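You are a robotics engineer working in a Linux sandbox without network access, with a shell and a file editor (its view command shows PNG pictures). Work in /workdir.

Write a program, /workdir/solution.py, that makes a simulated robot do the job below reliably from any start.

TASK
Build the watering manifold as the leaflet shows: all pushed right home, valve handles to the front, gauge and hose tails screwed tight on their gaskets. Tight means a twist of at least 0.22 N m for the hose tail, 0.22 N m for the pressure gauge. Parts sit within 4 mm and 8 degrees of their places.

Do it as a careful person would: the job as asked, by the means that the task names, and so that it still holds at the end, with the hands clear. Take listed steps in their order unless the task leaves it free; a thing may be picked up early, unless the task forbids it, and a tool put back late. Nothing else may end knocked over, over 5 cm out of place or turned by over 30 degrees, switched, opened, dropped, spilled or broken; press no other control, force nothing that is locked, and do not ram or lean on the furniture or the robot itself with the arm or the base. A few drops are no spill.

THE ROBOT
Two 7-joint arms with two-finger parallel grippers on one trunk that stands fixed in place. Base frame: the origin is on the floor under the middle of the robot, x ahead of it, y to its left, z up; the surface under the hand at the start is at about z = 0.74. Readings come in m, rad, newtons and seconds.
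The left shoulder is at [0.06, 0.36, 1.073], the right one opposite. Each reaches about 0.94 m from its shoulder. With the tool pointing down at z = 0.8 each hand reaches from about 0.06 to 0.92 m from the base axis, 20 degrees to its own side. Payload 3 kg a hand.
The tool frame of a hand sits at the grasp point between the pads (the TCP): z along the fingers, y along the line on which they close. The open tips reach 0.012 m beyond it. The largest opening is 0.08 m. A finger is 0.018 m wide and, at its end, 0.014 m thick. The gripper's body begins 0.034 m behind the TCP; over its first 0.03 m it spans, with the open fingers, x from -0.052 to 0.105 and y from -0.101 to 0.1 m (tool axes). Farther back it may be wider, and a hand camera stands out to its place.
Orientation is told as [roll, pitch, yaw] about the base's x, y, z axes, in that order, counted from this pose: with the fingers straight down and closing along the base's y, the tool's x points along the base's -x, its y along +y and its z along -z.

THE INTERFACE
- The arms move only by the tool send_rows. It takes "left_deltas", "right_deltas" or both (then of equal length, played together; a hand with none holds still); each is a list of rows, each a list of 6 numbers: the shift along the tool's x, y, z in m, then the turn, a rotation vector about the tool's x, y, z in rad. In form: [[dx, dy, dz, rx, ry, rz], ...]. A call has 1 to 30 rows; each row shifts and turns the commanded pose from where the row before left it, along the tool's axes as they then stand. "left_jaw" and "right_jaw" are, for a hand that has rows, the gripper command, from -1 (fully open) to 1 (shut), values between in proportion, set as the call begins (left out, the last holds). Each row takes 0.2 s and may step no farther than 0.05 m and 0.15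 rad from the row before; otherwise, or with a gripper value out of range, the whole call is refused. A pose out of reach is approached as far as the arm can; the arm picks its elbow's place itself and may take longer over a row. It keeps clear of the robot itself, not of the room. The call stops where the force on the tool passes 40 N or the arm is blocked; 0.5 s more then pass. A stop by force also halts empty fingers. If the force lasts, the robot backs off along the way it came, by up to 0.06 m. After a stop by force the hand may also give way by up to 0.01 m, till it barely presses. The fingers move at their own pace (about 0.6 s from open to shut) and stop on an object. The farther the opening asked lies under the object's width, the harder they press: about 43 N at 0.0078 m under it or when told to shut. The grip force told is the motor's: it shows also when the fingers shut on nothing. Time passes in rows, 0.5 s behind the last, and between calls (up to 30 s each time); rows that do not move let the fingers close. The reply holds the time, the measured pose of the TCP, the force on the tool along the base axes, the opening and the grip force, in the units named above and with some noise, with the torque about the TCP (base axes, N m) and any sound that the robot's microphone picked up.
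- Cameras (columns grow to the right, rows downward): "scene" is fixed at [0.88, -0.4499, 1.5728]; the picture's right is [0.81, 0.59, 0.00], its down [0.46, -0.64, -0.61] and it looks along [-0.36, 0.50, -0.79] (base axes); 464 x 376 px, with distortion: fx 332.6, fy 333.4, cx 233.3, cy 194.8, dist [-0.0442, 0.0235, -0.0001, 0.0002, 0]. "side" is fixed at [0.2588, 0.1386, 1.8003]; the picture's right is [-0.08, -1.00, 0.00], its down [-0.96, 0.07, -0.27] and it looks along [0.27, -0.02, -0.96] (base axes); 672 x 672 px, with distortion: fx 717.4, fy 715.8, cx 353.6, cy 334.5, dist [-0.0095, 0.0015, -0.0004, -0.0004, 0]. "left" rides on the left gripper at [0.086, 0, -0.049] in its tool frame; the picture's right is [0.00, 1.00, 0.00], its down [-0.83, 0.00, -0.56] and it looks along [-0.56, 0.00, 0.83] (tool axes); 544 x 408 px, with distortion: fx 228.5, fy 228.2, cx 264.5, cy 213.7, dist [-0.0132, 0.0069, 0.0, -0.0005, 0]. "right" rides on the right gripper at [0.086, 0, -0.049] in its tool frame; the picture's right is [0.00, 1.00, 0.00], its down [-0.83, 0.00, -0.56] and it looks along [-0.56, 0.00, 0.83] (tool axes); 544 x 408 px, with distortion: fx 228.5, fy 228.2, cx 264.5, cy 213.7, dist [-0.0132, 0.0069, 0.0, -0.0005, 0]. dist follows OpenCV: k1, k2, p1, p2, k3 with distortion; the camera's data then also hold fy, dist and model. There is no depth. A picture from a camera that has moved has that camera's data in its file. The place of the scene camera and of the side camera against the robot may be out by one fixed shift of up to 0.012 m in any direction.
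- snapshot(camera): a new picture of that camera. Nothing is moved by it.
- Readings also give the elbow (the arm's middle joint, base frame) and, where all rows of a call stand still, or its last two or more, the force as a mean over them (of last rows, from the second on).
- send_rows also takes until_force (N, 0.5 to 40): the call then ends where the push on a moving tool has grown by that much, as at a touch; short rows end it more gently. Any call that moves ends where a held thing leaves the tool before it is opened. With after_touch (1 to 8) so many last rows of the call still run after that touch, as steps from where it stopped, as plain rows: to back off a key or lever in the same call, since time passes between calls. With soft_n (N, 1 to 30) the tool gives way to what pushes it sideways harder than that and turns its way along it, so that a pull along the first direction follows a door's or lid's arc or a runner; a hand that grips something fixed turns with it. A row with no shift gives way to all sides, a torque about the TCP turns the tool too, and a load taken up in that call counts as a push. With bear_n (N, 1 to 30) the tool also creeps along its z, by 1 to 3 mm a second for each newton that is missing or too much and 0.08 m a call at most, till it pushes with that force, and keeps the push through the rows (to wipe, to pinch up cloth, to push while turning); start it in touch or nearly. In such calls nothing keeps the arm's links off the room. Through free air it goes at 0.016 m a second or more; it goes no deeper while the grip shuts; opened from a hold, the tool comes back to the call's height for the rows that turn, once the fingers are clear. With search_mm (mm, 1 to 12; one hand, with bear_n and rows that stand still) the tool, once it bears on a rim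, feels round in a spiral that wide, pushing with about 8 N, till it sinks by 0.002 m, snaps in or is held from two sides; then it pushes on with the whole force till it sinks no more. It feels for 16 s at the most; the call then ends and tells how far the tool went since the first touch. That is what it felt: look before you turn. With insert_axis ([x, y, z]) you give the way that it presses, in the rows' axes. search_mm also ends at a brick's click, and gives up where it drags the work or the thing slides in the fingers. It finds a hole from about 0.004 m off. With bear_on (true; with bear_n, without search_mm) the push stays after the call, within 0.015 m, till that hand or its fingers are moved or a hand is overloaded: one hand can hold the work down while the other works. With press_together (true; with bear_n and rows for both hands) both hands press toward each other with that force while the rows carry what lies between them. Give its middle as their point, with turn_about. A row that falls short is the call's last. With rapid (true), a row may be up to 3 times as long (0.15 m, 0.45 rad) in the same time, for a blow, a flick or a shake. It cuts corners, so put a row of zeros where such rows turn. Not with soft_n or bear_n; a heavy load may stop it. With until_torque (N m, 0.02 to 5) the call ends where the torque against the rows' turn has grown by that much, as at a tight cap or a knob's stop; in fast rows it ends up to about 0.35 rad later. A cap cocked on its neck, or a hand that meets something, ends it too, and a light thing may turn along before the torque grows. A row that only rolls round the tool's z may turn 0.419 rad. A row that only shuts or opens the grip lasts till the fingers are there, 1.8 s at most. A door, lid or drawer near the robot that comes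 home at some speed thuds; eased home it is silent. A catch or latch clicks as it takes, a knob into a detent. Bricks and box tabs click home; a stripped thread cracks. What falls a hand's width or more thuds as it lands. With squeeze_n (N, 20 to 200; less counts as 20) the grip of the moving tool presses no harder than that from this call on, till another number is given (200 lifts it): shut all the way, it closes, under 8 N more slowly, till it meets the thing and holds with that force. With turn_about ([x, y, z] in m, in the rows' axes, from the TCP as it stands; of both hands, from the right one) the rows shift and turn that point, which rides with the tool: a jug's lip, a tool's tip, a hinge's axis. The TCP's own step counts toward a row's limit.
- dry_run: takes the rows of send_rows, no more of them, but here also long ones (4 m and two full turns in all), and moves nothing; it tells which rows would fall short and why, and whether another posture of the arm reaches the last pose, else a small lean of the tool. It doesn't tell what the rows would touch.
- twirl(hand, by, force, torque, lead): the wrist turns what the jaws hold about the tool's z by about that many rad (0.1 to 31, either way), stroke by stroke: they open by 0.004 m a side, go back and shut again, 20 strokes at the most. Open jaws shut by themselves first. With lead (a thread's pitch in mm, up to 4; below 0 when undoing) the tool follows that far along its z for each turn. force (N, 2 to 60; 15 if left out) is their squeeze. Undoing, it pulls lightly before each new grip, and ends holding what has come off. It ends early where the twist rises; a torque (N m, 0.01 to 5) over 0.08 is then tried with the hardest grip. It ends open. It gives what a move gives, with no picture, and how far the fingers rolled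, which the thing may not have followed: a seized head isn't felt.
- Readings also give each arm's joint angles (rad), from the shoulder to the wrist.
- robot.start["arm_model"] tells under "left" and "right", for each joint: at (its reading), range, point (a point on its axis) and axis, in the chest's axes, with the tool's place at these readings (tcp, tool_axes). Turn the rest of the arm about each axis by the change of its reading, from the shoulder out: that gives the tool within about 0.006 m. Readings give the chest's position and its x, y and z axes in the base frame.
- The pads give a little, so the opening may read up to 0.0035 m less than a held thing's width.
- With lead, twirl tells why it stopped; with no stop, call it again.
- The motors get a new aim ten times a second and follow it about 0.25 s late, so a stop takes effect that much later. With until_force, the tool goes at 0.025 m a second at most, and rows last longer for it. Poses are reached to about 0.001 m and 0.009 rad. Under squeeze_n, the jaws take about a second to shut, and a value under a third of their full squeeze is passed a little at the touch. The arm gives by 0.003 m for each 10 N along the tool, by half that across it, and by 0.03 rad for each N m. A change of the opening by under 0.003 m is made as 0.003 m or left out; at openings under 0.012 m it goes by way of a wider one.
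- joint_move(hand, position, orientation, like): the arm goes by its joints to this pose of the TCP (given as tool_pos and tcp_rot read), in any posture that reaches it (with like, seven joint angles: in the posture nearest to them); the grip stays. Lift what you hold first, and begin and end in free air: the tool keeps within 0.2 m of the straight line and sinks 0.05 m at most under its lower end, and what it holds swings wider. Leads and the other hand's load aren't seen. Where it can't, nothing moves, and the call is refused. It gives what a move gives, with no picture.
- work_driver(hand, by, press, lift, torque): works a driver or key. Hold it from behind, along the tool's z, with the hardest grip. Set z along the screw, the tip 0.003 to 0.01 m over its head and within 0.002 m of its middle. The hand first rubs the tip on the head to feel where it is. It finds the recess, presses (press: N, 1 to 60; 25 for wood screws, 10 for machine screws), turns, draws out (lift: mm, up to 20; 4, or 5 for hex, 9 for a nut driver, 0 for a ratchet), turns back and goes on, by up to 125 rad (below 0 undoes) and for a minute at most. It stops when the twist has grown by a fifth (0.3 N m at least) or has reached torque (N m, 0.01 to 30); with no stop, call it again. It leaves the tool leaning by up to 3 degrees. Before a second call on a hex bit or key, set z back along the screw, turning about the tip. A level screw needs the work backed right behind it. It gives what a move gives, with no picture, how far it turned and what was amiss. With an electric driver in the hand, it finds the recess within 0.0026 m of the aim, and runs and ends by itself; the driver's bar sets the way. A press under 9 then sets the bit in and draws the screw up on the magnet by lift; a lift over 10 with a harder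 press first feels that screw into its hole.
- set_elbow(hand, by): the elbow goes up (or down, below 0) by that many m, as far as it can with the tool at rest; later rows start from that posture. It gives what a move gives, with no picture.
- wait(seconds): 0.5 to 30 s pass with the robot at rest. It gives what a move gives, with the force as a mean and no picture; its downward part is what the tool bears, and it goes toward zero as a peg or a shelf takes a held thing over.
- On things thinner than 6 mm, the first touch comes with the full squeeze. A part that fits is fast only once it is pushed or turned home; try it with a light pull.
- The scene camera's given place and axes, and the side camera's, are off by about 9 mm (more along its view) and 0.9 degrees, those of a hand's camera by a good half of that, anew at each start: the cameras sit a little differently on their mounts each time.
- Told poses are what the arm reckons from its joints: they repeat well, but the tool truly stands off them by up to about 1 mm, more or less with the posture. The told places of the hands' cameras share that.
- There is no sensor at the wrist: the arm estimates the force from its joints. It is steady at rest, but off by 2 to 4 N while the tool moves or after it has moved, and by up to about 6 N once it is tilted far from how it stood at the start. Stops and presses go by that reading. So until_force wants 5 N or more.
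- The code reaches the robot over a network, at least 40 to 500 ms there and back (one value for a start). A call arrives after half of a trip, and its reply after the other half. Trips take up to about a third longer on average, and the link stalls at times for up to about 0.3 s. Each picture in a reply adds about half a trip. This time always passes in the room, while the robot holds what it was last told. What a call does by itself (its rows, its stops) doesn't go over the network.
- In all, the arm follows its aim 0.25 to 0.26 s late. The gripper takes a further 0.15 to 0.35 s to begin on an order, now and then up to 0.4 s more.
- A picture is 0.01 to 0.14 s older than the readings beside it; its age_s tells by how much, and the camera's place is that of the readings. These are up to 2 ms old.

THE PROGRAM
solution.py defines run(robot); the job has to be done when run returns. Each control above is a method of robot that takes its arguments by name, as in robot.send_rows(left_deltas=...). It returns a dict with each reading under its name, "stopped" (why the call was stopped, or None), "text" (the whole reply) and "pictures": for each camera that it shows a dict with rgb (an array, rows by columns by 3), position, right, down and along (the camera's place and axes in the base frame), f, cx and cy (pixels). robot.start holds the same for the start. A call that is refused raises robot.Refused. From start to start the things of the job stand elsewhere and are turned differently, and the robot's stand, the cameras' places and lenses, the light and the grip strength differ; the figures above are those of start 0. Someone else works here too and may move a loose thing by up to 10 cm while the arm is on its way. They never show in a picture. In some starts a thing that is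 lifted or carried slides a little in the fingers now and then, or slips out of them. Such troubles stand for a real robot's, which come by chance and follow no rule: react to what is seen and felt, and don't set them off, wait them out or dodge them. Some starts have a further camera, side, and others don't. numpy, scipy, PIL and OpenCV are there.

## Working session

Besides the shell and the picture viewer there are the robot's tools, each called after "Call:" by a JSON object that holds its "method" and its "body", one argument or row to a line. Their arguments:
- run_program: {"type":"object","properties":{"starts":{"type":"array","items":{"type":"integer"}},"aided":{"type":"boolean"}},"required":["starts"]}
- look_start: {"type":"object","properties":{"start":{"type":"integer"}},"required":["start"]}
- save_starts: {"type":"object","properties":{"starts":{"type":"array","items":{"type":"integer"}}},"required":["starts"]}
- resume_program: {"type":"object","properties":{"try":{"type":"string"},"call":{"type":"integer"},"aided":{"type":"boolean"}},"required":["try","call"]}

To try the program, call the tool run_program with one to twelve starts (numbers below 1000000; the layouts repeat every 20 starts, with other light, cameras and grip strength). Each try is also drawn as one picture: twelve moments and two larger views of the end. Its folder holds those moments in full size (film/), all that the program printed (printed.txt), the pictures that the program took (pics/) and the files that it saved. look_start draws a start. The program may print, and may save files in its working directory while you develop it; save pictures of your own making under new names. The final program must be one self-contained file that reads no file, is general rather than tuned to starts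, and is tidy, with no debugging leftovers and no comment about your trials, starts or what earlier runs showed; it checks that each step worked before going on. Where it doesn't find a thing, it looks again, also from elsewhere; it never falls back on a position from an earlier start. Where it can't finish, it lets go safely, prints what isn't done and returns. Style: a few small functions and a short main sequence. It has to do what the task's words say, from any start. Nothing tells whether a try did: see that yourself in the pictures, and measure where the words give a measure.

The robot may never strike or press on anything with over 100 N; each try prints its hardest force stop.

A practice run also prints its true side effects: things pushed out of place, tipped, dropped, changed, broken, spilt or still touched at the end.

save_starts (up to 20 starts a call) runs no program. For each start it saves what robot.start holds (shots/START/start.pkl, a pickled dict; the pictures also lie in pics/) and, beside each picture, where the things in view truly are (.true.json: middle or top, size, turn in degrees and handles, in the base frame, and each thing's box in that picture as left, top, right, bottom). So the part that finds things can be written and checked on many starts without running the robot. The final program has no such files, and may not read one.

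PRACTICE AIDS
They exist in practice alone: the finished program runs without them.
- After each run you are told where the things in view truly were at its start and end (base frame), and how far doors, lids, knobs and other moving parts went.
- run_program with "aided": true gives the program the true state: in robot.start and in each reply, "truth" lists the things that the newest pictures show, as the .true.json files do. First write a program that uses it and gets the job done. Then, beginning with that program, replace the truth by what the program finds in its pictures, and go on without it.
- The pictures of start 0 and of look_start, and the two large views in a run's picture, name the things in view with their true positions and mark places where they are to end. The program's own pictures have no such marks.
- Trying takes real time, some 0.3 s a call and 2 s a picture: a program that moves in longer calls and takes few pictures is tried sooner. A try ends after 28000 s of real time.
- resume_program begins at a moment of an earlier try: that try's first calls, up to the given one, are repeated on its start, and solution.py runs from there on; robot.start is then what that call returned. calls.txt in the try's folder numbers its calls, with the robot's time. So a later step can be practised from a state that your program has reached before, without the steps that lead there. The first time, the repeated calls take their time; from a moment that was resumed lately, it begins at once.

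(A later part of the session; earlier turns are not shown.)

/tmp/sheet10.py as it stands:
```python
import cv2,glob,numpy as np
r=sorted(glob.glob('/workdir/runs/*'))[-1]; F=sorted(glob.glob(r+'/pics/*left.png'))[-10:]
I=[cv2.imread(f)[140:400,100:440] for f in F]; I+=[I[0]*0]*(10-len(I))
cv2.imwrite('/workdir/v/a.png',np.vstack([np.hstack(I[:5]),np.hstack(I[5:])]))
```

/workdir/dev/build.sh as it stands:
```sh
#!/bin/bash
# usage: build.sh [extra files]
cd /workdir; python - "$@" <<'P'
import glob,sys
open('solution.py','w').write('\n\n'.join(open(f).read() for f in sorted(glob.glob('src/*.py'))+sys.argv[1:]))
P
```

```bash
cd /workdir; dev/build.sh; python /tmp/sheet10.py
```

```text
(no output)
```

View /workdir/v/a.png

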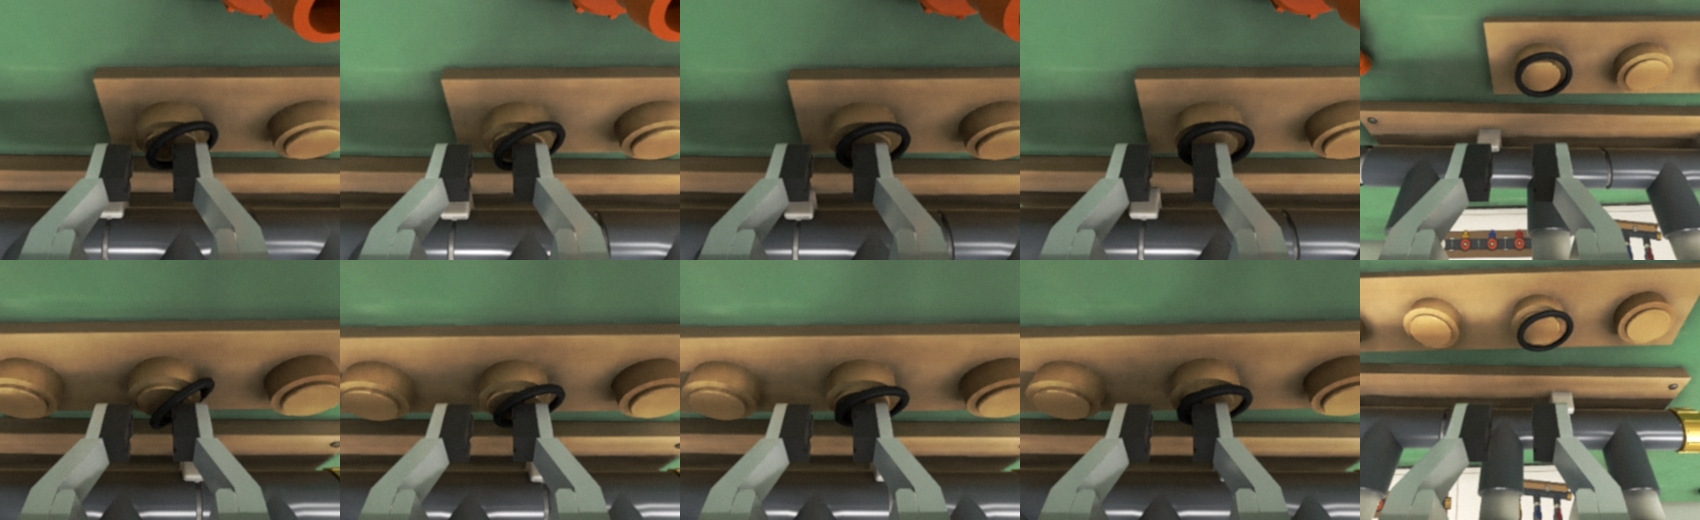

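```bash
cd /workdir; ls src dev; cat /tmp/exp.py; cat /tmp/exp1.py; cat src/i_work.py
```

```text
dev:
base0.py
base1.py
build.sh
cal
cal0.py
cases
cases.sh
catch.py
collect.py
collect2.py
drop.py
ends.py
ev.sh
exp_lay.py
geo.py
geo0.pkl
hand0.pkl
hold1.py
hook.py
lib.py
meas.py
meas2.py
mkbench.py
mount0.pkl
offline.py
paint.pkl
par.sh
pics.py
pics.sh
pr.sh
res3.py
resume.sh
ring2.py
ring3.py
ring4.py
ring5.py
ring6.py
ring7.py
ring8.py
ringcfg.json
ringlib.py
rings.sh
ringtest.py
sheet.py
stat1.py
stat2.py
t_arms.py
t_cal.py
t_cand.py
t_case.py
t_det.py
t_end.py
t_ik.py
t_ik2.py
t_map.py
t_paint.py
t_plan.py
t_plan2.py
tw1.py
tw2.py

src:
a_head.py
b_shapes.py
c_view.py
d_arm.py
e_find.py
f_bench.py
g_plan.py
h_look.py
i_work.py
j_main.py
import pickle
def restore(robot):
    bench = Bench(robot)
    d = pickle.load(open('/workdir/runs/096_start64/cal.pkl', 'rb'))
    parts, bench.clutter, bench.spots, bench.edge, strip = pickle.load(open('/tmp/s64.pkl', 'rb'))[(66, 76)]
    bench.fixtures = [Thing(n, Pose(p, r)) for n, p, r in d['fix']]
    bench.fixtures[1].pose = Pose(*strip)
    for a, (m, g) in zip(bench.arms, d['cams']): a.camera.mount, a.camera.green = m, g
    bench.parts = [Thing(n, Pose(p, r), m, f, v) for n, p, r, m, f, v in parts]
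    bench.calibrated, bench.surveys = True, 1
    return bench
def show(robot, tag):
    T = robot.snapshot(camera='left').get('truth') or []
    print(tag, [(t['centre'], t['tilt']) for t in T if 'gasket' in t['name'] and t['centre'][2] < 0.85])
def reseat(bench, ring, robot):
    strip, arm = bench.fixtures[1].pose, bench.arms[int(ring.pose.pos[1] < 0)]
    peg = min((strip @ peg.pos for peg in PEGS), key=lambda peg: np.linalg.norm(peg - ring.pose.pos))
    off = (ring.pose.pos - peg) * [1, 1, 0]
    side = strip.rot[:, 1] * np.sign(off @ strip.rot[:, 1])
    centred = hand(peg - side * 0.016 + UP * 0.001, strip.yaw, deg(-8)) @ frame(z=-0.012)
    start, end = centred.moved(off + unit(off) * 0.002), centred.moved(-unit(off) * 0.002)
    print(off, costs(arm, [start.moved(UP * 0.006), end.moved(UP * 0.006)], UP, hand_boxes(0.018), [bench.points([ring])]))
    travel(bench, arm, start.moved(UP * 0.05), 0.018)
    arm.settle(start.moved(UP * 0.015))
    arm.try_move(start.moved(UP * 0.002), 0.002, until_force=6)
    show(robot, f'  down {np.round((arm.pose.pos - start.pos) * 1000, 1)} {arm.read("width")}')
    for k in (0.4, 0.7, 1):
        pose = Pose(start.pos + k * (end.pos - start.pos) + UP * 0.002, start.rot)
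        arm.move(pose, 0.001, until_force=6)
        show(robot, f'  step {k} {np.round((arm.pose.pos - pose.pos) * 1000, 1)}')
    arm.move(centred.moved(UP * 0.016), 0.002)
    arm.move(centred.moved(UP * 0.05))
    show(robot, 'done')
def run(robot):
    bench = restore(robot)
    for ring in bench.loose('gasket'):
        reseat(bench, ring, robot)
# ---------------------------------------------------------------- handling the parts

def take(bench, plan):
    """Goes to a part, looks at it from close by, closes on it and lifts it, unless it is on its stem already."""
    arm, thing = plan.arm, plan.thing
    travel(bench, arm, (thing.pose @ plan.grip).moved(UP * 0.06), plan.opening)
    view = arm.look()
    check_unmoved(bench, view)
    locate(thing, view)
    arm.move((thing.pose @ plan.grip).moved(UP * 0.045))
    arm.move(thing.pose @ plan.grip, 0.005, until_force=10)
    (pinch if thing.name == 'gasket' else grasp)(plan)
    if not thing.mounted:
        arm.load = plan
        arm.move(arm.aim.moved(UP * 0.02), 0.005)


def grasp(plan):
    """Grips a rigid part, and notes how it looks in the hand."""
    arm, thing = plan.arm, plan.thing
    arm.shut()
    if not plan.holds():
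        raise Trouble(f'the fingers did not close on the {thing.name}')
    plan.grip = thing.pose.inverse() @ arm.pose
    plan.seeming, _ = in_hand(arm.look(), plan, np.zeros(4), (0.002, 0.002, 0.002, 0.02))


def reach_round(plan):
    """Centres the fingers on a gasket, with their tips well past it, or else just off what it lies on."""
    arm, ring = plan.arm, plan.thing
    pose = ring.pose @ plan.grip
    arm.settle(pose)
    sink = (ring.pose.pos - pose.pos) @ pose.axis - KINDS['gasket'].height
    if sink > 0.002:
        arm.try_move(pose @ frame(z=sink), 0.002, until_force=6)
        plan.grip = plan.grip @ frame(z=(arm.pose.pos - pose.pos) @ pose.axis - 0.0004)
        arm.settle(ring.pose @ plan.grip)


def pinch(plan):
    """Lifts a gasket, held so lightly that it stays round and does not creep out.

    The jaws move in whole millimetres from where they stand: after a firm grip, going off and back leaves a light one.
    """
    reach_round(plan)
    arm, pose = plan.arm, plan.thing.pose @ plan.grip
    for asked in ((0.032, 0.032, 0.033, 0.031) if kind(plan.thing) is KINDS['gasket'] else (0.035, 0.034, 0.033)) * 2:
        arm.move(pose, opening=0.04)
        width = arm.jaws(asked)
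        if arm.read('grip_force') > 2:
            arm.jaws(width + 0.005)
            arm.jaws(width)
        if 0.5 < steady_grip(arm) < 1.7:
            arm.try_move(pose.moved(UP * 0.014), 0.002)
            slide = gasket_slide(arm.look(), plan)
            if slide < 0.003:
                return
            arm.try_move(pose.moved(UP * min(slide, 0.014)), 0.002)  # sets it down again without pressing on it
            break
    raise Trouble('the gasket could not be held lightly')


def steady_grip(arm):
    forces = []
    for _ in range(3):
        arm.call('wait', seconds=0.5)
        forces.append(arm.read('grip_force'))
    return np.mean(forces)


def let_go(arm):
    """Opens the fingers and lifts them off the part."""
    arm.jaws(min(arm.read('width') + PLAY, OPEN))
    arm.load = None
    arm.move(arm.aim.moved(UP * 0.05), 0.01)


def put_down(bench, plan):
    """Sets the held part on the table."""
    travel(bench, plan.arm, plan.seat(0.03))
    plan.arm.try_move(plan.seat(), 0.005, until_force=8)
    let_go(plan.arm)
    plan.thing.pose = frame(*plan.goal.pos[:2], TABLE, plan.goal.yaw) if 0.01 < plan.goal.tilt < 0.7 else plan.goal


def shift_aside(bench, things, busy=()):
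    """Moves the first of those things that can be moved to a free spot, if need be anyhow, or else a neighbour."""
    def distance(part):
        return min((np.linalg.norm(part.middle - thing.middle) for thing in things), default=np.inf)

    movable = [part for part in sorted(bench.loose(), key=distance)
               if not part.mounted and kind(part) != KINDS['gasket']]
    choices = [(thing, thing.vague) for thing in things if thing in movable]
    choices += [(thing, not anyhow) for thing, anyhow in choices if thing.pose.tilt > 1 and thing.name != 'gasket']
    choices += [(part, part.vague) for part in movable if part not in things and distance(part) < 0.12]
    for thing, anyhow in choices:
        plan = plan_aside(bench, thing, busy, anyhow)
        if plan:
            take(bench, plan)
            put_down(bench, plan)
            return survey(bench) if anyhow or thing.vague else None
    raise Trouble('nothing can be shifted to make room')


def arrange(bench, name, home, arms, pitches=PITCHES):
    """A plan for bringing such a part home. What prevents that is moved first: a neighbour, or the part itself."""
    mounted = [thing for thing in bench.loose(name) if thing.mounted]
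    goals = [home] if mounted or 'valve' in name else [home @ spin for spin in SPINS]
    for _ in range(7):
        things = mounted or bench.loose(name)
        if not things:
            raise Trouble(f'no {name} is in sight')
        standing = [thing for thing in things if thing.pose.tilt < home.tilt + 0.3 and not thing.vague]
        plan = best_plan(bench, arms, standing, goals, home.axis, pitches)
        in_the_way = blockers(bench, plan.poses(), plan.opening, but=plan.thing) if plan else []
        if plan and not in_the_way:
            return plan
        shift_aside(bench, in_the_way + things, plan.poses() if plan else ())
    raise Trouble(f'there is no way to bring the {name} to its place')


def bring(bench, plan):
    """Carries the part to the stem that takes it."""
    travel(bench, plan.arm, plan.seat(kind(plan.thing).depth + 0.025))


def line_up(plan, stem):
    """Looks at the held part and the stem, and holds the one just before the other."""
    view = plan.arm.look()
    slide = gasket_slide(view, plan) if plan.thing.name == 'gasket' else None
    if slide == np.inf or not plan.holds():
        raise Trouble(f'the {plan.thing.name} is no longer held as it was taken')
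    if slide is None:
        check_grip(view, plan)
    else:
        plan.grip = plan.grip @ frame(z=-max(slide - 0.002, 0))
    plan.goal = plan.goal.moved(misplacement(stem, plan.goal, view))
    plan.arm.settle(plan.seat(kind(plan.thing).depth + 0.003))


def feel_in(plan, slack, force):
    """Slides the part on; if it is stopped more than slack from its seat, it feels round for the opening."""
    arm = plan.arm
    arm.try_move(plan.seat(0.002), 0.004, until_force=7)
    if plan.gap() > slack:
        arm.follow([arm.aim] * 2, bear_n=force, search_mm=5, insert_axis=(-plan.way @ arm.aim.rot).tolist())


def confirm(plan, home):
    """Looks whether the part sits in its place, and if so counts it as fitted."""
    seen = sighting(plan.thing.name, plan.goal, [plan.arm.look()])
    if not seen or not in_place(seen, plan.goal):
        raise Trouble(f'the {plan.thing.name} is not seen in its place')
    plan.thing.pose, plan.thing.mounted, plan.thing.fitted = home, True, True


def in_place(thing, home):
    """Whether it is seen right down on its stem, and a valve with its handle to the front."""
    off = home.inverse() @ thing.pose
    turned = 'valve' in thing.name and abs(off.yaw) > deg(5)
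    return abs(off.pos[2]) < 0.004 and np.hypot(*off.pos[:2]) < 0.006 and not turned


def push_on(bench, name, home, stem):
    """Fits a part that is pushed home."""
    plan = arrange(bench, name, home, bench.arms)
    take(bench, plan)
    for _ in range(2):
        if plan.thing.mounted:
            plan.arm.move(plan.seat(plan.gap()))
        else:
            bring(bench, plan)
            line_up(plan, stem)
            feel_in(plan, 0.008, 20)
        plan.arm.try_move(plan.seat(-0.02), 0.002, until_force=25)
        if plan.gap() < 0.01:
            let_go(plan.arm)
            return confirm(plan, home)
        plan.arm.move(plan.seat(kind(plan.thing).depth + 0.01), 0.005)
    raise Trouble(f'the {name} does not go home')


def hook_on(bench, plan):
    """Slips the held gasket over the spigot.

    Level, it would catch on the rim and tip. So its one side is let down beside the spigot and drawn against it,
    and from there it is rolled on.
    """
    def path(hinge):
        return [Pose(plan.goal.pos + np.cross(UP, hinge) * aside + UP * out, turn(hinge * deg(tip)) @ plan.goal.rot)
                @ plan.grip for aside, out, tip in steps]

    low = max(0.011 - plan.grip.pos[2], 0.001)
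    steps = (-0.005, 0.017, 0), (-0.005, 0.014, 17), (0.0035, 0.0115, 17), (0.003, 0.0085, 6), (0.002, low, 0)
    paths = [path(plan.seat().rot[:, 1] * side) for side in (1, -1)]
    cost = costs(plan.arm, [poses[2] for poses in paths], UP, hand_boxes(plan.opening), [bench.points(bench.loose())])
    for pose in paths[cost.argmin()]:
        plan.arm.move(pose, 0.001)


def lay_gasket(bench, name, home, stem):
    """Puts a gasket over the spigot and strokes it down."""
    ring = next((ring for ring in bench.loose(name) if ring.mounted), None)
    if not ring:
        plan = arrange(bench, name, home, bench.arms, deg([0, -10, 10]))
        take(bench, plan)
        bring(bench, plan)
        line_up(plan, stem)
        hook_on(bench, plan)
        let_go(plan.arm)
        if not stroke_down(bench, plan.arm, plan.goal, stem):
            raise Trouble('the gasket is not on the spigot')
        ring = plan.thing
    ring.pose, ring.mounted, ring.fitted = home, True, True


def feel_for_gasket(bench, name, home, stem):
    """Feels whether a gasket has stayed on the spigot, and strokes it down. Returns it, or None."""
    arm = bench.arms[int(home.pos[1] < 0)]
    travel(bench, arm, hand(home.pos + UP * 0.06))
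    stayed = stroke_down(bench, arm, home.moved(misplacement(stem, home, arm.look())), stem)
    return Thing(name, home, mounted=True) if stayed else None


def stroke_down(bench, arm, home, stem):
    """Runs the fingertips down beside the spigot till, crosswise, they get as low as a flat gasket lets them.

    Tells whether there is a gasket: without one they get lower still.
    """
    top = home.pos + UP * 0.014
    yaws = bench.fixtures[0].pose.yaw + deg([45, -45])  # on these sides a finger does not meet a valve's handle
    yaws = [*sorted(yaws, key=lambda yaw: abs(np.cos(yaw - (arm.aim @ DOWN).yaw))), yaws.mean()]
    poses = [hand(top, yaw) for yaw in yaws]
    possible = np.isfinite(costs(arm, poses, UP, hand_boxes(0.045), [bench.points([stem])]))
    poses, flat = list(itertools.compress(poses, possible)), set()
    for pose in poses * 4:
        arm.move(pose.moved(UP * 0.025), opening=0.029)
        arm.settle(pose.moved(UP * 0.018))
        arm.try_move(pose.moved(-UP * 0.006), 0.002, until_force=6)
        gap = arm.pose.pos[2] - top[2]
        let_go(arm)
        flat = flat | {pose} if gap < 0.002 else set()
        if gap < -0.0022 or flat >= set(poses[:2]):
            return gap >= -0.0022
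    raise Trouble('the gasket does not lie flat')


def set_on(bench, name, home, stem):
    """Sets a part with a nut on its spigot. The thread takes it at the first touch, so it is never drawn back."""
    plan = arrange(bench, name, home, bench.arms)
    take(bench, plan)
    bring(bench, plan)
    line_up(plan, stem)
    plan.arm.load = None
    feel_in(plan, 0.0095, 8)
    plan.thing.pose, plan.thing.mounted = Pose(plan.goal.pos + UP * plan.gap(), home.rot), True
    let_go(plan.arm)


def choose_twirlers(bench, stem, nut, again):
    """The arms that may twirl the nut because the other one can hold the stem well; parts in its way are moved.

    If it is done again after a failure, the arms take turns.
    """
    for _ in range(4):
        for arm in bench.arms:
            park(bench, arm)
        ways = [hold_path(bench, arm, stem, nut) for arm in bench.arms]
        least, path = min(ways, key=lambda way: way[0])
        limit = SHIFT_COST if again else min(least + 0.8, SHIFT_COST)
        twirlers = [bench.other(arm) for arm, (cost, _) in zip(bench.arms, ways) if cost < limit]
        if twirlers:
            return [twirlers[bench.surveys % len(twirlers)]] if again else twirlers
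        if path:
            shift_aside(bench, blockers(bench, path, holding_width(stem)), path)
    raise Trouble(f'no hand can hold the {stem.name}')


@contextmanager
def holding(bench, arm, stem, nut):
    """Holds the stem for the time being. The hand comes and goes while the other one is out of its way."""
    other, passed = bench.other(arm), []
    park(bench, other)
    cost, path = hold_path(bench, arm, stem, nut)
    if cost >= SHIFT_COST:
        raise Trouble(f'the {arm.name} hand cannot get at the {stem.name}')
    travel(bench, arm, path[0], holding_width(stem))
    try:
        for pose in path[1:]:
            passed.append(arm.aim)
            arm.move(pose, 0.01 + 0.2 * apart(pose, path[-1]))
        arm.settle(path[-1])
        if arm.shut() < 0.006:
            raise Trouble(f'the fingers did not close on the {stem.name}')
        arm.busy = True
        yield
    finally:
        with suppress(Trouble):
            let_go(other)
            park(bench, other)
        arm.busy = False
        arm.jaws(holding_width(stem))
        for pose in reversed(passed):
            arm.try_move(pose, 0.02)


def screw_on(bench, name, home, stem):
    """Fits a part with a nut: one hand twirls it tight while the other keeps the stem from turning along."""
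    nut, again = Thing(name, home), any(part.mounted for part in bench.loose(name))
    if not again:
        set_on(bench, name, home, stem)
    plan = arrange(bench, name, home, choose_twirlers(bench, stem, nut, again), PITCHES[:1])
    arm, stopped = plan.arm, ''
    with holding(bench, bench.other(arm), stem, nut):
        take(bench, plan)
        for _ in range(6):
            stopped = stopped or arm.call('twirl', hand=arm.name, by=9.5, force=20, torque=0.3, lead=1.8)
        if 'rose to the torque' not in stopped or plan.gap() > 0.005:
            raise Trouble(f'the {name} did not get tight')
    travel(bench, arm, plan.seat(0.05))
    confirm(plan, home)
```

```bash
cd /workdir; cat src/j_main.py; cat src/f_bench.py; cat dev/build.sh; cat /tmp/sheet10.py
```

```text
# ---------------------------------------------------------------- the job

def free_hands(bench):
    """Puts what is still held back where it was taken, and lifts both hands."""
    for arm in bench.arms:
        plan = arm.load
        with suppress(Trouble):
            if plan:
                if apart(arm.pose, plan.seat()) < 0.05:
                    arm.move(plan.seat(0.05), 0.005)
                put_down(bench, replace(plan, goal=plan.thing.pose, way=UP))
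        with suppress(Trouble):
            let_go(arm)
            arm.move(arm.aim.raised(1.0))


def persist(bench, what, *steps):
    """Does the last of the steps. If it fails, frees the hands and does them all, a few times over."""
    for attempt in range(12):
        try:
            for step in steps if attempt else steps[-1:]:
                step()
            return
        except Trouble as trouble:
            print(f'{what}: {trouble}')
            free_hands(bench)
    raise Trouble(what)


def fit(bench, name, place):
    """Fits one part. After a mishap it first finds out whether the part is on its stem, and where all else is."""
    home = bench.fixtures[0].pose @ place
    stems = [part for part in bench.parts if part.fitted and part.name != 'gasket'
             and np.linalg.norm((part.pose.pos - home.pos)[:2]) < 0.02]
    stem = max(stems, key=lambda part: part.pose.pos[2], default=bench.fixtures[0])
    work = {'gasket': lay_gasket, 'hose tail': screw_on, 'gauge': screw_on}.get(name, push_on)

    def take_stock():
        stayed = (feel_for_gasket if name == 'gasket' else look_at_stem)(bench, name, home, stem)
        bench.parts = [part for part in bench.parts if part.fitted or not part.mounted] + ([stayed] if stayed else [])
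        survey(bench)

    persist(bench, f'fitting the {name}', take_stock, lambda: work(bench, name, home, stem))


def run(robot):
    bench = Bench(robot)
    try:
        persist(bench, 'finding the parts', lambda: survey(bench))
        for name, place in LEAFLET:
            fit(bench, name, place)
    except Trouble:
        print('not done:', ', '.join(bench.missing()))
    for arm in bench.arms:
        with suppress(Trouble):
            park(bench, arm)
# ---------------------------------------------------------------- the table and what stands on it

# The parts in the leaflet's order, each with its place on the manifold.
LEAFLET = [('stop end', frame(y=-0.194, z=0.036, yaw=deg(-90), pitch=deg(90))),
           *[('riser', frame(y=y, z=0.055)) for y in SOCKETS],
           *[(name, frame(y=y, z=0.101, yaw=np.pi)) for name, y in zip((*VALVES, 'adaptor'), SOCKETS)],
           *[('gasket', frame(y=y, z=z)) for y, z in zip(SOCKETS, (0.165, 0.165, 0.165, 0.139))],
           *[('hose tail', frame(y=y, z=0.1665)) for y in SOCKETS[:3]],
           ('gauge', frame(y=SOCKETS[3], z=0.1405))]
DULL = ('adaptor', 'stop end', 'gasket')
SURE, LIKELY = 1.8, 1.5  # ratings of a guess


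class Bench:
    """The two arms and what is known about the table: its fixtures, the parts, and clutter that is in the way."""

    def __init__(self, robot):
        readings = dict(robot.start)
        self.arms = [Arm(robot, name, readings) for name in ('left', 'right')]
        self.fixtures, self.parts, self.surveys, self.calibrated = [], [], 0, False
        self.clutter = self.spots = np.zeros((0, 3))
        self.edge = 0.0

    def other(self, arm):
        return self.arms[arm is self.arms[0]]

    def loose(self, name=None):
        return [part for part in self.parts if not part.fitted and name in (None, part.name)]

    def missing(self):
        """The names of the parts that are still to be fitted."""
        return [name for name, _ in LEAFLET[sum(part.fitted for part in self.parts):]]

    def inland(self, points):
        """How far the points are from the table's near edge."""
        return points[..., 0] - self.edge

    def points(self, without=()):
        """Points on everything that a hand could touch."""
        return np.vstack([self.clutter] + [thing.skin for thing in self.fixtures + self.parts if thing not in without])

    def find_fixtures(self, evidence, known=()):
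        """Finds the manifold, unless it is known, and the strip of pegs, roughly."""
        found = list(known)
        for name, yaws in (('manifold', range(-20, 21, 2)), ('peg strip', range(-90, 90, 4)))[len(found):]:
            _, thing = next(evidence.candidates(name, [frame(z=TABLE, yaw=deg(yaw)) for yaw in yaws], found), (0, None))
            if thing is None:
                raise Trouble(f'the {name} is not in sight')
            found.append(thing)
        self.fixtures = found

    def doubts(self, evidence):
        """No part is sought out of reach, and few lie off the table or on a large thing such as the leaflet."""
        fixed = evidence.near(np.vstack([thing.skin for thing in self.fixtures]), 0.03)
        large = distance_transform_edt(~(evidence.bare | fixed)) * evidence.CELL > 0.04
        large[:, [0, -1]] = ~evidence.bare[:, [0, -1]]
        reached = evidence.near(np.array([arm.linkage.points[0] for arm in self.arms]), 0.8)
        return 0.3 * evidence.near(evidence.ground[large], 0.06) + ~reached

    def find_parts(self, evidence, views):
        """Finds the loose parts: gaskets on pegs, then parts on the table, on a board or leaning, bright ones first."""
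        rings = [Thing('gasket', self.fixtures[1].pose @ peg) for peg in PEGS]
        self.parts = [part for part in self.parts if part.mounted]
        self.parts += [ring for ring in rings if np.median(contrasts(ring.pose, views) or [1]) < 0.6]
        wanted = Counter(name for name, _ in LEAFLET) - Counter(part.name for part in self.parts)
        evidence.doubt, guesses = self.doubts(evidence), []
        for (level, leaning), dull in itertools.product(((0, False), (0.01, False), (0.003, True)), (False, True)):
            names = [name for name, count in wanted.items() if count and dull == (name in DULL)]
            for name in names:
                guesses += search(name, wanted[name], evidence, views, self.fixtures + self.parts, level, leaning)
            for rating, thing in sorted(guesses, key=lambda guess: -guess[0]):
                enough = LIKELY if leaning and thing.name in names else SURE
                if rating > enough and wanted[thing.name] and not any(overlap(thing, part) for part in self.parts):
                    thing.vague = rating < SURE and thing.pose.tilt > 0.1 and thing.name != 'gasket'
                    wanted[thing.name] -= 1
                    self.parts.append(thing)

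    def map_table(self, evidence):
        """Notes the spots of bare table, but none behind the manifold, where the valves will bar the way.

        Whatever else hides the table is clutter, as tall as a leaning leaflet.
        """
        ground, empty, bare = evidence.ground, evidence.empty, evidence.bare
        self.edge = np.median(ground[bare.argmax(0), 0, 0])
        spots = ground[distance_transform_edt(bare) * evidence.CELL > 0.05][::7]
        behind, beside, _ = (self.fixtures[0].pose.inverse() @ spots).T
        self.spots, self.clutter = spots[(behind < 0) | (abs(beside) > 0.26)], np.zeros((0, 3))
        hidden = np.maximum.accumulate(bare, axis=0) & ~bare & ~evidence.near(self.points(), 0.03)
        hidden = cv2.morphologyEx(hidden.astype(np.uint8), cv2.MORPH_OPEN, np.ones((5, 5)))
        slope = 0.05 + 1.8 * cv2.dilate(np.cumsum(hidden, axis=0) * evidence.CELL, np.ones((1, 21)))
        heights = hidden * np.where(empty.any(0), empty.argmax(0) * evidence.CELL + 0.01, np.minimum(slope, 0.28))
        shell = [(heights > z) & (cv2.erode(heights, np.ones((7, 7))) < z + 0.012) for z in np.arange(24) * 0.012]
        self.clutter = np.vstack([ground[::3, ::3][layer[::3, ::3]] + UP * k * 0.012 for k, layer in enumerate(shell)])
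#!/bin/bash
# usage: build.sh [extra files]
cd /workdir; python - "$@" <<'P'
import glob,sys
open('solution.py','w').write('\n\n'.join(open(f).read() for f in sorted(glob.glob('src/*.py'))+sys.argv[1:]))
P
import cv2,glob,numpy as np
r=sorted(glob.glob('/workdir/runs/*'))[-1]; F=sorted(glob.glob(r+'/pics/*left.png'))[-10:]
I=[cv2.imread(f)[140:400,100:440] for f in F]; I+=[I[0]*0]*(10-len(I))
cv2.imwrite('/workdir/v/a.png',np.vstack([np.hstack(I[:5]),np.hstack(I[5:])]))
```

```bash
cd /workdir; cat src/g_plan.py; sed -n 1,200p src/b_shapes.py
```

```text
# ---------------------------------------------------------------- planning

@dataclass
class Kind:
    """How a part is handled."""
    height: float  # where it is gripped, over its foot
    width: float  # its width there
    depth: float  # how far it goes onto its stem
    slide: float  # how far it may slide in the fingers and still be held


KINDS = {'end': Kind(0.022, 0.032, 0.022, 0.02), 'riser': Kind(0.058, 0.026, 0.0275, 0.02),
         'valve': Kind(0.05, 0.04, 0.024, 0.02), 'fallen valve': Kind(0.078, 0.026, 0, 0),
         'gasket': Kind(0.005, 0.034, 0.014, 0), 'fallen gasket': Kind(0.0135, 0.034, 0.014, 0),
         'adaptor': Kind(0.028, 0.036, 0.024, 0.02), 'tail': Kind(0.018, 0.034, 0.0105, 0.01),
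         'gauge': Kind(0.046, 0.05, 0.0105, 0.01)}
PITCHES = deg([0, -15, 15, -27, 27, 42, 55])
SPINS = [frame(yaw=yaw) for yaw in deg(np.arange(0, 360, 15))]
PLAY = 0.016  # by this much the jaws are wider than a part when they come and go
TOUCH = 0.0022  # a smaller gap counts as touching
SHIFT_COST, TWIST_COST = 5, 2


def kind(thing):
    """A fallen valve has its handle in the way and is taken by its spigot; a gasket off its peg, by the very tips."""
    name, pose = thing.name.split()[-1], thing.pose
    fallen = {'valve': pose.tilt > 1, 'gasket': pose.tilt > 0.05 or pose.pos[2] < TABLE + 0.017}.get(name)
    return KINDS['fallen ' + name if fallen else name]


@dataclass
class Plan:
    """An arm takes a thing by a grip (the tool in the thing's frame) and brings it to a goal, against a way."""
    cost: float
    arm: Arm
    thing: Thing
    grip: Pose
    opening: float
    goal: Pose
    way: np.ndarray
    seeming: np.ndarray = None  # how far off the thing seemed in the hand's camera just after it was gripped

    def seat(self, out=0.0):
        """The pose of the tool when the thing is that far from its goal."""
        return (self.goal @ self.grip).moved(self.way * out)

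    def gap(self):
        """How far the held thing still is from its goal."""
        return (self.arm.pose.pos - self.seat().pos) @ self.way

    def holds(self):
        """Whether the fingers stand as far apart as the thing is wide at its grip."""
        width = self.arm.read('width')
        return width > 0.012 if self.opening == OPEN else -0.005 < width - kind(self.thing).width < 0.004

    def poses(self):
        return way_in(self.thing.pose @ self.grip, UP) + way_in(self.seat(), self.way)


def way_in(pose, way):
    """The poses on the way to a pose, the last first: from above, and then against that way."""
    steps = (0, 0), (0.02, 0), (0.045, 0), (0.045, 0.04), (0.045, 0.08)
    return [pose.moved(way * out + UP * up) for out, up in steps]


def lowest(pose, boxes):
    return (pose @ corners(boxes))[:, 2].min() - TABLE


def clearance(poses, boxes, *clouds):
    """For each pose of the tool and each cloud of points: how far the tool's boxes stay from it, up to 2 cm."""
    points, owners = np.vstack(clouds), np.repeat(np.arange(len(clouds)), [len(cloud) for cloud in clouds])
    low, high = boxes[:, 0].min(0) - 0.02, boxes[:, 1].max(0) + 0.02
    gaps = np.full((len(poses), len(clouds)), 0.02)
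    for pose, row in zip(poses, gaps):
        local = pose.inverse() @ points
        near = np.flatnonzero((local[:, 0] > low[0]) & (local[:, 0] < high[0]))
        near = near[((local[near] > low) & (local[near] < high)).all(1)]
        beyond = np.maximum(boxes[:, None, 0] - local[near], local[near] - boxes[:, None, 1])
        np.minimum.at(row, owners[near], beyond.max(-1).min(0))
    return gaps


def crowding(gaps):
    """The cost of such gaps: the first is that to what is fixed, the others are to parts that could be shifted."""
    if gaps[0] < TOUCH:
        return np.inf
    return SHIFT_COST * np.sum(gaps < TOUCH) + 3 * max(1 - gaps[gaps >= TOUCH].min() / 0.012, 0) ** 2


def costs(arm, poses, way, boxes, clouds):
    """How awkward each pose is for the arm, when it comes in against that way; infinite where it can't."""
    keys = np.round([np.r_[pose.pos * 10, pose.rot.ravel()] for pose in poses], 2) + 0.0
    _, first, back = np.unique(keys, axis=0, return_index=True, return_inverse=True)
    poses, cost = [poses[k] for k in first], np.full(len(first), np.inf)
    angles, slack = arm.linkage.solve(poses)
    slack = np.minimum(slack, arm.linkage.solve([pose.moved(way * 0.04 + UP * 0.06) for pose in poses])[1])
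    elbow_room = cKDTree(np.vstack(clouds)).query(arm.linkage.forward(angles)[2][:, 5])[0]
    clouds = [cloud[np.linalg.norm(cloud - poses[0].pos, axis=1) < 0.36] for cloud in clouds]
    for k in np.flatnonzero((slack > 0.04) & (elbow_room > 0.075)):
        if lowest(poses[k], boxes) > 0.001:
            lean = np.pi - poses[k].tilt
            cost[k] = (crowding(clearance(way_in(poses[k], way), boxes, *clouds).min(0)) + lean * (0.6 + 0.4 * lean)
                       + 0.1 * abs(angles[k, 6]) + 2 * max(1 - slack[k] / 0.4, 0) ** 2)
    return cost[back.ravel()]


def grips(thing, pitches, anyhow):
    """The ways to take a thing, across its axis or else anyhow: poses of the tool in the thing's frame."""
    back = kind(thing).height * (thing.name == 'gasket')  # a gasket stays ahead of the pads' middle at any pitch
    points, axis = [thing.pose @ (UP * (kind(thing).height - back))], thing.pose.axis
    if anyhow:
        points, yaws = [thing.middle + axis * shift for shift in (0, -0.008, 0.008)], deg(np.arange(0, 360, 15))
    elif 'valve' in thing.name and axis[2] > 0.9:
        yaws = thing.pose.yaw + deg([-30, -15, 0, 15, 30, 150, 165, 180, 195, 210])
    elif abs(axis[2]) < 0.99:
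        yaws = np.arctan2(axis[1], axis[0]) + deg([0, 180])
    else:
        yaws = thing.pose.yaw + deg(np.arange(0, 360, 30 if thing.name == 'gasket' else 15))
    levels = [0.002 - lowest(hand([0, 0, 0], 0, pitch), hand_boxes(OPEN)) for pitch in pitches]
    return [thing.pose.inverse() @ (hand(point, yaw, pitch) @ frame(z=-back)).raised(level)
            for point in points for yaw in yaws for pitch, level in zip(pitches, levels)]


def best_plan(bench, arms, things, goals, way, pitches=PITCHES, limit=np.inf, anyhow=False):
    """The least awkward way to bring one of the things to one of the goals, or None if it costs more than limit."""
    best = None
    for choice in (pitches[:1], pitches[1:]):
        for arm, thing in itertools.product(arms, things) if len(choice) else ():
            options, opening = grips(thing, choice, anyhow), OPEN if anyhow else kind(thing).width + PLAY
            boxes, others = hand_boxes(opening), [part for part in bench.loose() if part is not thing]
            skins = [part.skin for part in others]
            taking = costs(arm, [thing.pose @ grip for grip in options], UP, boxes, [bench.points(others), *skins])
            usable = [k for k in np.argsort(taking)[:10 if anyhow else None] if taking[k] < limit]
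            if usable:
                placing = costs(arm, [goal @ options[k] for k in usable for goal in goals], way, boxes,
                                [bench.points(bench.loose()), *skins])
                total = taking[usable, None] + placing.reshape(len(usable), -1)
                k, goal = np.unravel_index(total.argmin(), total.shape)
                if total.min() < limit:
                    limit = total.min()
                    best = Plan(limit, arm, thing, options[usable[k]], opening, goals[goal], way)
        if limit < 1.3:
            break
    return best


def blockers(bench, poses, opening, but=None):
    """The loose parts that the hand would touch at those poses."""
    return [part for part in bench.loose()
            if part is not but and clearance(poses, hand_boxes(opening), part.skin).min() < TOUCH]


def free_spots(bench, thing, busy):
    """A few spots with room, off the busy poses of a hand, by preference in reach of both arms and off the edge."""
    spots, taken = bench.spots[:, :2], np.vstack([bench.points()] + [pose @ corners(hand_boxes(OPEN)) for pose in busy])
    room = cKDTree(taken[:, :2]).query(spots)[0]
    reach = np.array([np.linalg.norm(spots - arm.linkage.points[0, :2], axis=1) for arm in bench.arms])
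    merit = np.minimum(room, 0.1) - 0.4 * np.maximum(reach.max(0) - 0.74, 0) - 0.4 * np.maximum(0.36 - reach.min(0), 0)
    merit += 0.3 * np.minimum(bench.inland(spots), 0.17)
    merit = np.where(room > 0.05, merit - 0.02 * np.linalg.norm(spots - thing.middle[:2], axis=1), -np.inf)
    for _ in range(4):
        best = spots[merit.argmax()]
        if np.isfinite(merit.max()):
            yield np.r_[best, 0]
        merit[np.linalg.norm(spots - best, axis=1) < 0.1] = -np.inf


def plan_aside(bench, thing, busy, anyhow):
    """A plan for putting a thing on a free spot, or None. Held across its axis, it is turned as upright as can be."""
    centred = thing.pose.moved(-thing.middle)
    hinge = unit(np.cross(centred.axis + X * 1e-6, UP))
    swings = [0] if anyhow else [centred.tilt] + [swing for swing in deg([87, 76, 0]) if swing < centred.tilt - 0.01]
    for swing, spot in itertools.product(swings, list(free_spots(bench, thing, busy))):
        turned = grounded(thing.shape, Pose(spot * 0, turn(hinge * swing)) @ centred)
        goals = [(spin @ turned).moved(spot + UP * 0.001) for spin in SPINS]
        plan = best_plan(bench, bench.arms, [thing], goals, UP, limit=SHIFT_COST, anyhow=anyhow)
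        if plan:
            return plan
    return None


def holding_width(stem):
    return 0.036 if 'valve' in stem.name else 0.046


def swept(nut):
    """Points on the space through which a hand passes while it twirls the nut."""
    tool = nut.pose @ hand(UP * kind(nut).height)
    return np.array([tool @ (np.hypot(*np.abs(box[:, :2]).max(0)) * part * spin.rot[0] + UP * box[1, 2])
                     for box in hand_boxes(kind(nut).width + 0.008) for part in (0.6, 0.8, 1) for spin in SPINS])


def hold_path(bench, arm, stem, nut):
    """The way on which an arm, camera down, comes to hold a valve by its handle or the adaptor by its foot.

    It stays under the other hand, which twirls the nut. Returns the cost and the poses, None if there is no way.
    """
    front, boxes = bench.fixtures[0].pose.yaw, hand_boxes(holding_width(stem))
    mounted = [part for part in bench.loose(nut.name) if part.mounted]
    if not best_plan(bench, [bench.other(arm)], mounted, [nut.pose], UP, PITCHES[:1]):
        return np.inf, None
    if 'valve' in stem.name:
        point, yaws = frame(*stem.pose.pos, front) @ (-0.0355, 0, 0.0175), {0: 0, 4: 1, -4: 1}
    else:
        point, yaws = stem.pose @ (0, 0, 0.006), {yaw: yaw / 200 for yaw in (15, 25, 35, 45, 60, 75, 90)}
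    clouds = [np.vstack([bench.points(bench.loose()), nut.skin])] + [part.skin for part in bench.loose()]
    twirling, options = swept(nut), []
    for yaw, pitch in itertools.product(yaws, (-62, -66, -70, -74, -77)):
        hold = hand(point, front + deg(yaw), deg(pitch))
        path = [(hold @ frame(z=-0.008 - out)).moved(UP * up)
                for out, up in ((0.035, 0.06), (0.035, 0.03), (0.035, 0), (0.015, 0), (0, 0))]
        gaps = clearance(path, boxes, *clouds).min(0)
        gaps[0] = min(gaps[0], clearance(path[-1:], boxes, twirling).min())
        cost, slack = crowding(gaps) + yaws[yaw], arm.linkage.solve(path)[1].min()
        if slack > 0.04:
            options.append((cost + max(1 - slack / 0.2, 0), path, True))
        stage = hand(path[0].pos + [-0.03, 0.15 * arm.side, 0.05], front, deg(-30))  # from here the elbow swings aside
        options.append((cost + TWIST_COST, [stage] + path, False))
    for cost, path, sure in sorted(options, key=lambda option: option[0]):
        if np.isfinite(cost) and (sure or arm.reaches(path)):
            return cost, path
    return np.inf, None
# ---------------------------------------------------------------- shapes of the parts

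class Turned:
    """A turned solid, given by its section: (radius, height) corners in mm, anticlockwise."""
    CELL, MARGIN, SIDES = 0.00025, 0.02, 32

    def __init__(self, colour, section, place=frame()):
        self.colour, self.place = colour, place
        self.section = np.array(section) / 1000
        self.low = self.section[:, 1].min() - self.MARGIN
        cells = (self.section - [0, self.low]) / self.CELL
        solid = np.zeros((cells.max(0) + self.MARGIN / self.CELL).astype(int)[::-1], np.uint8)
        cv2.fillPoly(solid, [np.round(cells).astype(np.int32)], 1)
        outside, inside = distance_transform_edt(1 - solid), distance_transform_edt(solid)
        self.depth = (outside - np.maximum(inside - 1, 0)) * self.CELL
        reach, top = self.section.max(0)
        self.corners = place @ list(itertools.product((-reach, reach), (-reach, reach), (self.low + self.MARGIN, top)))

    def distance(self, points):
        p = self.place.inverse() @ points
        cells = np.stack([p[..., 2] - self.low, np.hypot(p[..., 0], p[..., 1])]) / self.CELL
        return map_coordinates(self.depth, cells, order=0, mode='nearest')

    def edges(self):
        """Rows of point, direction, the normals of the two faces that meet there, and sharpness."""
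        def spun(vector, shift=0.0):
            angle = (np.arange(self.SIDES) + shift) * 2 * np.pi / self.SIDES
            return np.c_[vector[0] * np.cos(angle), vector[0] * np.sin(angle), np.full(self.SIDES, vector[1])]

        steps = np.roll(self.section, -1, 0) - self.section
        normals = unit(steps[:, ::-1] * [1, -1])
        rows = []
        for corner, step, normal, before in zip(self.section, steps, normals, np.roll(normals, 1, 0)):
            if corner[0] > 0 and before[0] * normal[1] > before[1] * normal[0]:
                rows.append((spun(corner), spun([1, 0], self.SIDES / 4), spun(before), spun(normal),
                             before @ normal < 0.6))
            count = int(abs(step[1]) / 0.003) if corner[0] > 0 else 0
            for part in (np.arange(count) + 0.5) / max(count, 1):
                rows.append((spun(corner + part * step), spun(unit(step)), spun(normal, -0.5), spun(normal, 0.5), 0))
        rot = self.place.rot.T
        return np.vstack([np.c_[self.place @ p, t @ rot, a @ rot, b @ rot, np.full(self.SIDES, sharp)]
                          for p, t, a, b, sharp in rows])


class Slab:
    """A box between two corners in mm."""

    def __init__(self, colour, low, high):
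        self.colour, self.corners = colour, np.array([low, high]) / 1000

    def distance(self, points):
        beyond = np.maximum(self.corners[0] - points, points - self.corners[1])
        return np.linalg.norm(np.maximum(beyond, 0), axis=-1) + np.minimum(beyond.max(-1), 0)

    def edges(self):
        rows, middle, half = [], self.corners.mean(0), np.ptp(self.corners, axis=0) / 2
        for along, first, second in ((X, Y, UP), (X, -Y, UP), (Y, X, UP), (Y, -X, UP)):
            for step in np.arange(0.003 - half @ along, half @ along, 0.005):
                rows.append(np.r_[middle + half * (first + second) + step * along, along, first, second, 1])
        return np.array(rows)


class Shape:
    """Coloured pieces, with their edges and with sample points inside, on and around them."""

    def __init__(self, *pieces):
        self.pieces = pieces
        self.edges = np.vstack([piece.edges() for piece in pieces])
        corners = np.vstack([piece.corners for piece in pieces])
        spans = zip(corners.min(0) - 0.012, corners.max(0) + 0.012)
        grid = np.stack(np.meshgrid(*[np.arange(a, b, 0.003) for a, b in spans]), -1)
        grid += np.random.default_rng(0).uniform(-0.0015, 0.0015, grid.shape)
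        depth = self.distance(grid)
        beside = np.minimum.accumulate(depth, axis=2) > 0.005

        def some(chosen, count):
            return np.random.default_rng(0).permutation(grid[chosen])[:count]

        inner, hues = (depth < -0.0005) & (depth > -0.008), self.colours(grid)
        self.inside = np.vstack([some(inner & (hues == hue), 90) for hue in np.unique(hues[inner])])
        self.around, self.skin = some(beside & (depth < 0.01), 150), some((depth < 0.0002) & (depth > -0.002), 1500)

    def colours(self, points):
        """The paint of the piece that is nearest to each point."""
        nearest = np.argmin([piece.distance(points) for piece in self.pieces], axis=0)
        return np.array([HUES[piece.colour] for piece in self.pieces])[nearest]

    def distance(self, points):
        return np.min([piece.distance(points) for piece in self.pieces], axis=0)

    def contour(self, eye):
        """Points and directions of the outline and the creases that are seen from eye."""
        sight = unit(eye - self.edges[:, :3])
        first, second = [(self.edges[:, k:k + 3] * sight).sum(1) > 0 for k in (6, 9)]
        shown = (first != second) | (first & (self.edges[:, 12] > 0))
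        edges, sight = self.edges[shown], sight[shown]
        rays = edges[:, None, :3] + sight[:, None] * np.geomspace(0.0005, 0.08, 24)[:, None]
        edges = edges[self.distance(rays).min(1) > -0.0005]
        return edges[:, :3], edges[:, 3:6]


def tube(colour, radius, low, high, bore=0.0, place=frame()):
    mouth = [(bore, high), (bore, high - 2), (0, high - 2)] if bore else [(0, high)]
    return Turned(colour, [(0, low), (radius, low), (radius, high), *mouth], place)


def valve(colour):
    body = [(0, 0), (15.7, 0), (15.7, 15), (19.2, 24), (20.5, 31), (20.7, 44), (19.5, 52), (17.8, 62), (13, 62),
            (13, 76), (8.8, 76), (8.8, 74), (0, 74)]
    return Shape(Turned('grey', body), tube(colour, 11.3, 18, 30.5, place=frame(z=0.0375, pitch=deg(90))),
                 tube(colour, 5.8, 13.5, 65, place=frame(x=0.0355)))


# Log colour of each paint against the table's: the two ends of its run of (red/green, blue/green),
# the spread beside that run, and the range of its lightness.
PAINTS = {
    'table': ((-0.12, -0.09), (0.07, 0.045), 0.035, (-1.5, 0.8)),
    'white': ((0.19, 0.1), (0.29, 0.24), 0.035, (-0.7, 1.5)),
    'grey': ((0.08, 0.17), (0.24, 0.33), 0.04, (-1.1, 0.3)),
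    'black': ((0.15, 0.15), (0.4, 0.05), 0.12, (-3.0, -1.4)),
    'wood': ((0.44, 0.0), (0.52, -0.19), 0.045, (-0.8, 0.8)),
    'orange': ((0.95, -0.2), (1.2, -1.0), 0.11, (-1.4, 0.6)),
    'red': ((1.1, 0.12), (1.8, 0.05), 0.11, (-1.4, 0.6)),
    'yellow': ((0.46, -0.38), (0.45, -2.4), 0.08, (-1.4, 0.6)),
    'blue': ((-0.05, 0.6), (-0.33, 0.95), 0.11, (-1.4, 0.6)),
}
HUES = {name: k for k, name in enumerate(PAINTS)}
VALVES = ('red valve', 'blue valve', 'yellow valve')
SOCKETS = (0.1425, 0.0475, -0.0475, -0.1425)  # along the manifold, from the brass end
PEGS = [frame(y=y, z=0.0207) for y in (0.0975, 0.0325, -0.0325, -0.0975)]
PIPE = frame(z=0.036, yaw=deg(90), pitch=deg(90))
SHAPES = {
    'manifold': Shape(tube('grey', 15.7, -189, 190, place=PIPE), tube('white', 13, -216, -189, place=PIPE),
                      tube('yellow', 17.6, 190, 210.5, place=PIPE), Slab('wood', (-40, -199.5, 0), (40, 199.5, 11.7)),
                      *[tube('grey', 15.7, 36, 82.5, 13.1, frame(y=y)) for y in SOCKETS]),
    'peg strip': Shape(Slab('wood', (-30, -130, 0), (30, 130, 8)),
                       *[tube('wood', radius, -12.7, top, place=peg)
                         for peg in PEGS for radius, top in ((12.3, 1), (16.3, -1.8))]),
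    'stop end': Shape(Turned('grey', [(13.2, 0), (15.8, 0), (15.8, 24.5), (14, 27.5), (0, 27.5), (0, 24), (13.2, 24)])),
    'riser': Shape(tube('white', 13, 0, 70, 10.4)),
    'red valve': valve('red'),
    'blue valve': valve('blue'),
    'yellow valve': valve('yellow'),
    'adaptor': Shape(tube('grey', 15.7, 0, 22), tube('grey', 17.8, 22, 36), tube('grey', 13, 36, 50, 8.8)),
    'gasket': Shape(Turned('black', [(15 + 2.4 * np.cos(a), 2 * np.sin(a)) for a in np.arange(8) * np.pi / 4])),
    'hose tail': Shape(Turned('orange', [(13.7, 0), (16.8, 0), (16.8, 15), (7.8, 15), (7.9, 36), (7.1, 42.6),
                                         (4.6, 42.6), (4.6, 12), (13.7, 12)])),
    'gauge': Shape(tube('yellow', 16.8, 0, 16), tube('black', 24.9, 23.5, 43.7), tube('white', 22.7, 40, 44)),
}
# Tilt and roll, in degrees, of the parts that have fallen over.
LYING = {'end': [(90, 0), (180, 0)], 'riser': [(90, 0)], 'valve': [(90, 70), (90, 0), (90, -70)],
         'adaptor': [(90, 0), (180, 0)], 'gasket': [(18, 0), (35, 0), (60, 0), (90, 0)], 'tail': [(112, 0)],
         'gauge': [(70, 0), (180, 0)]}
```

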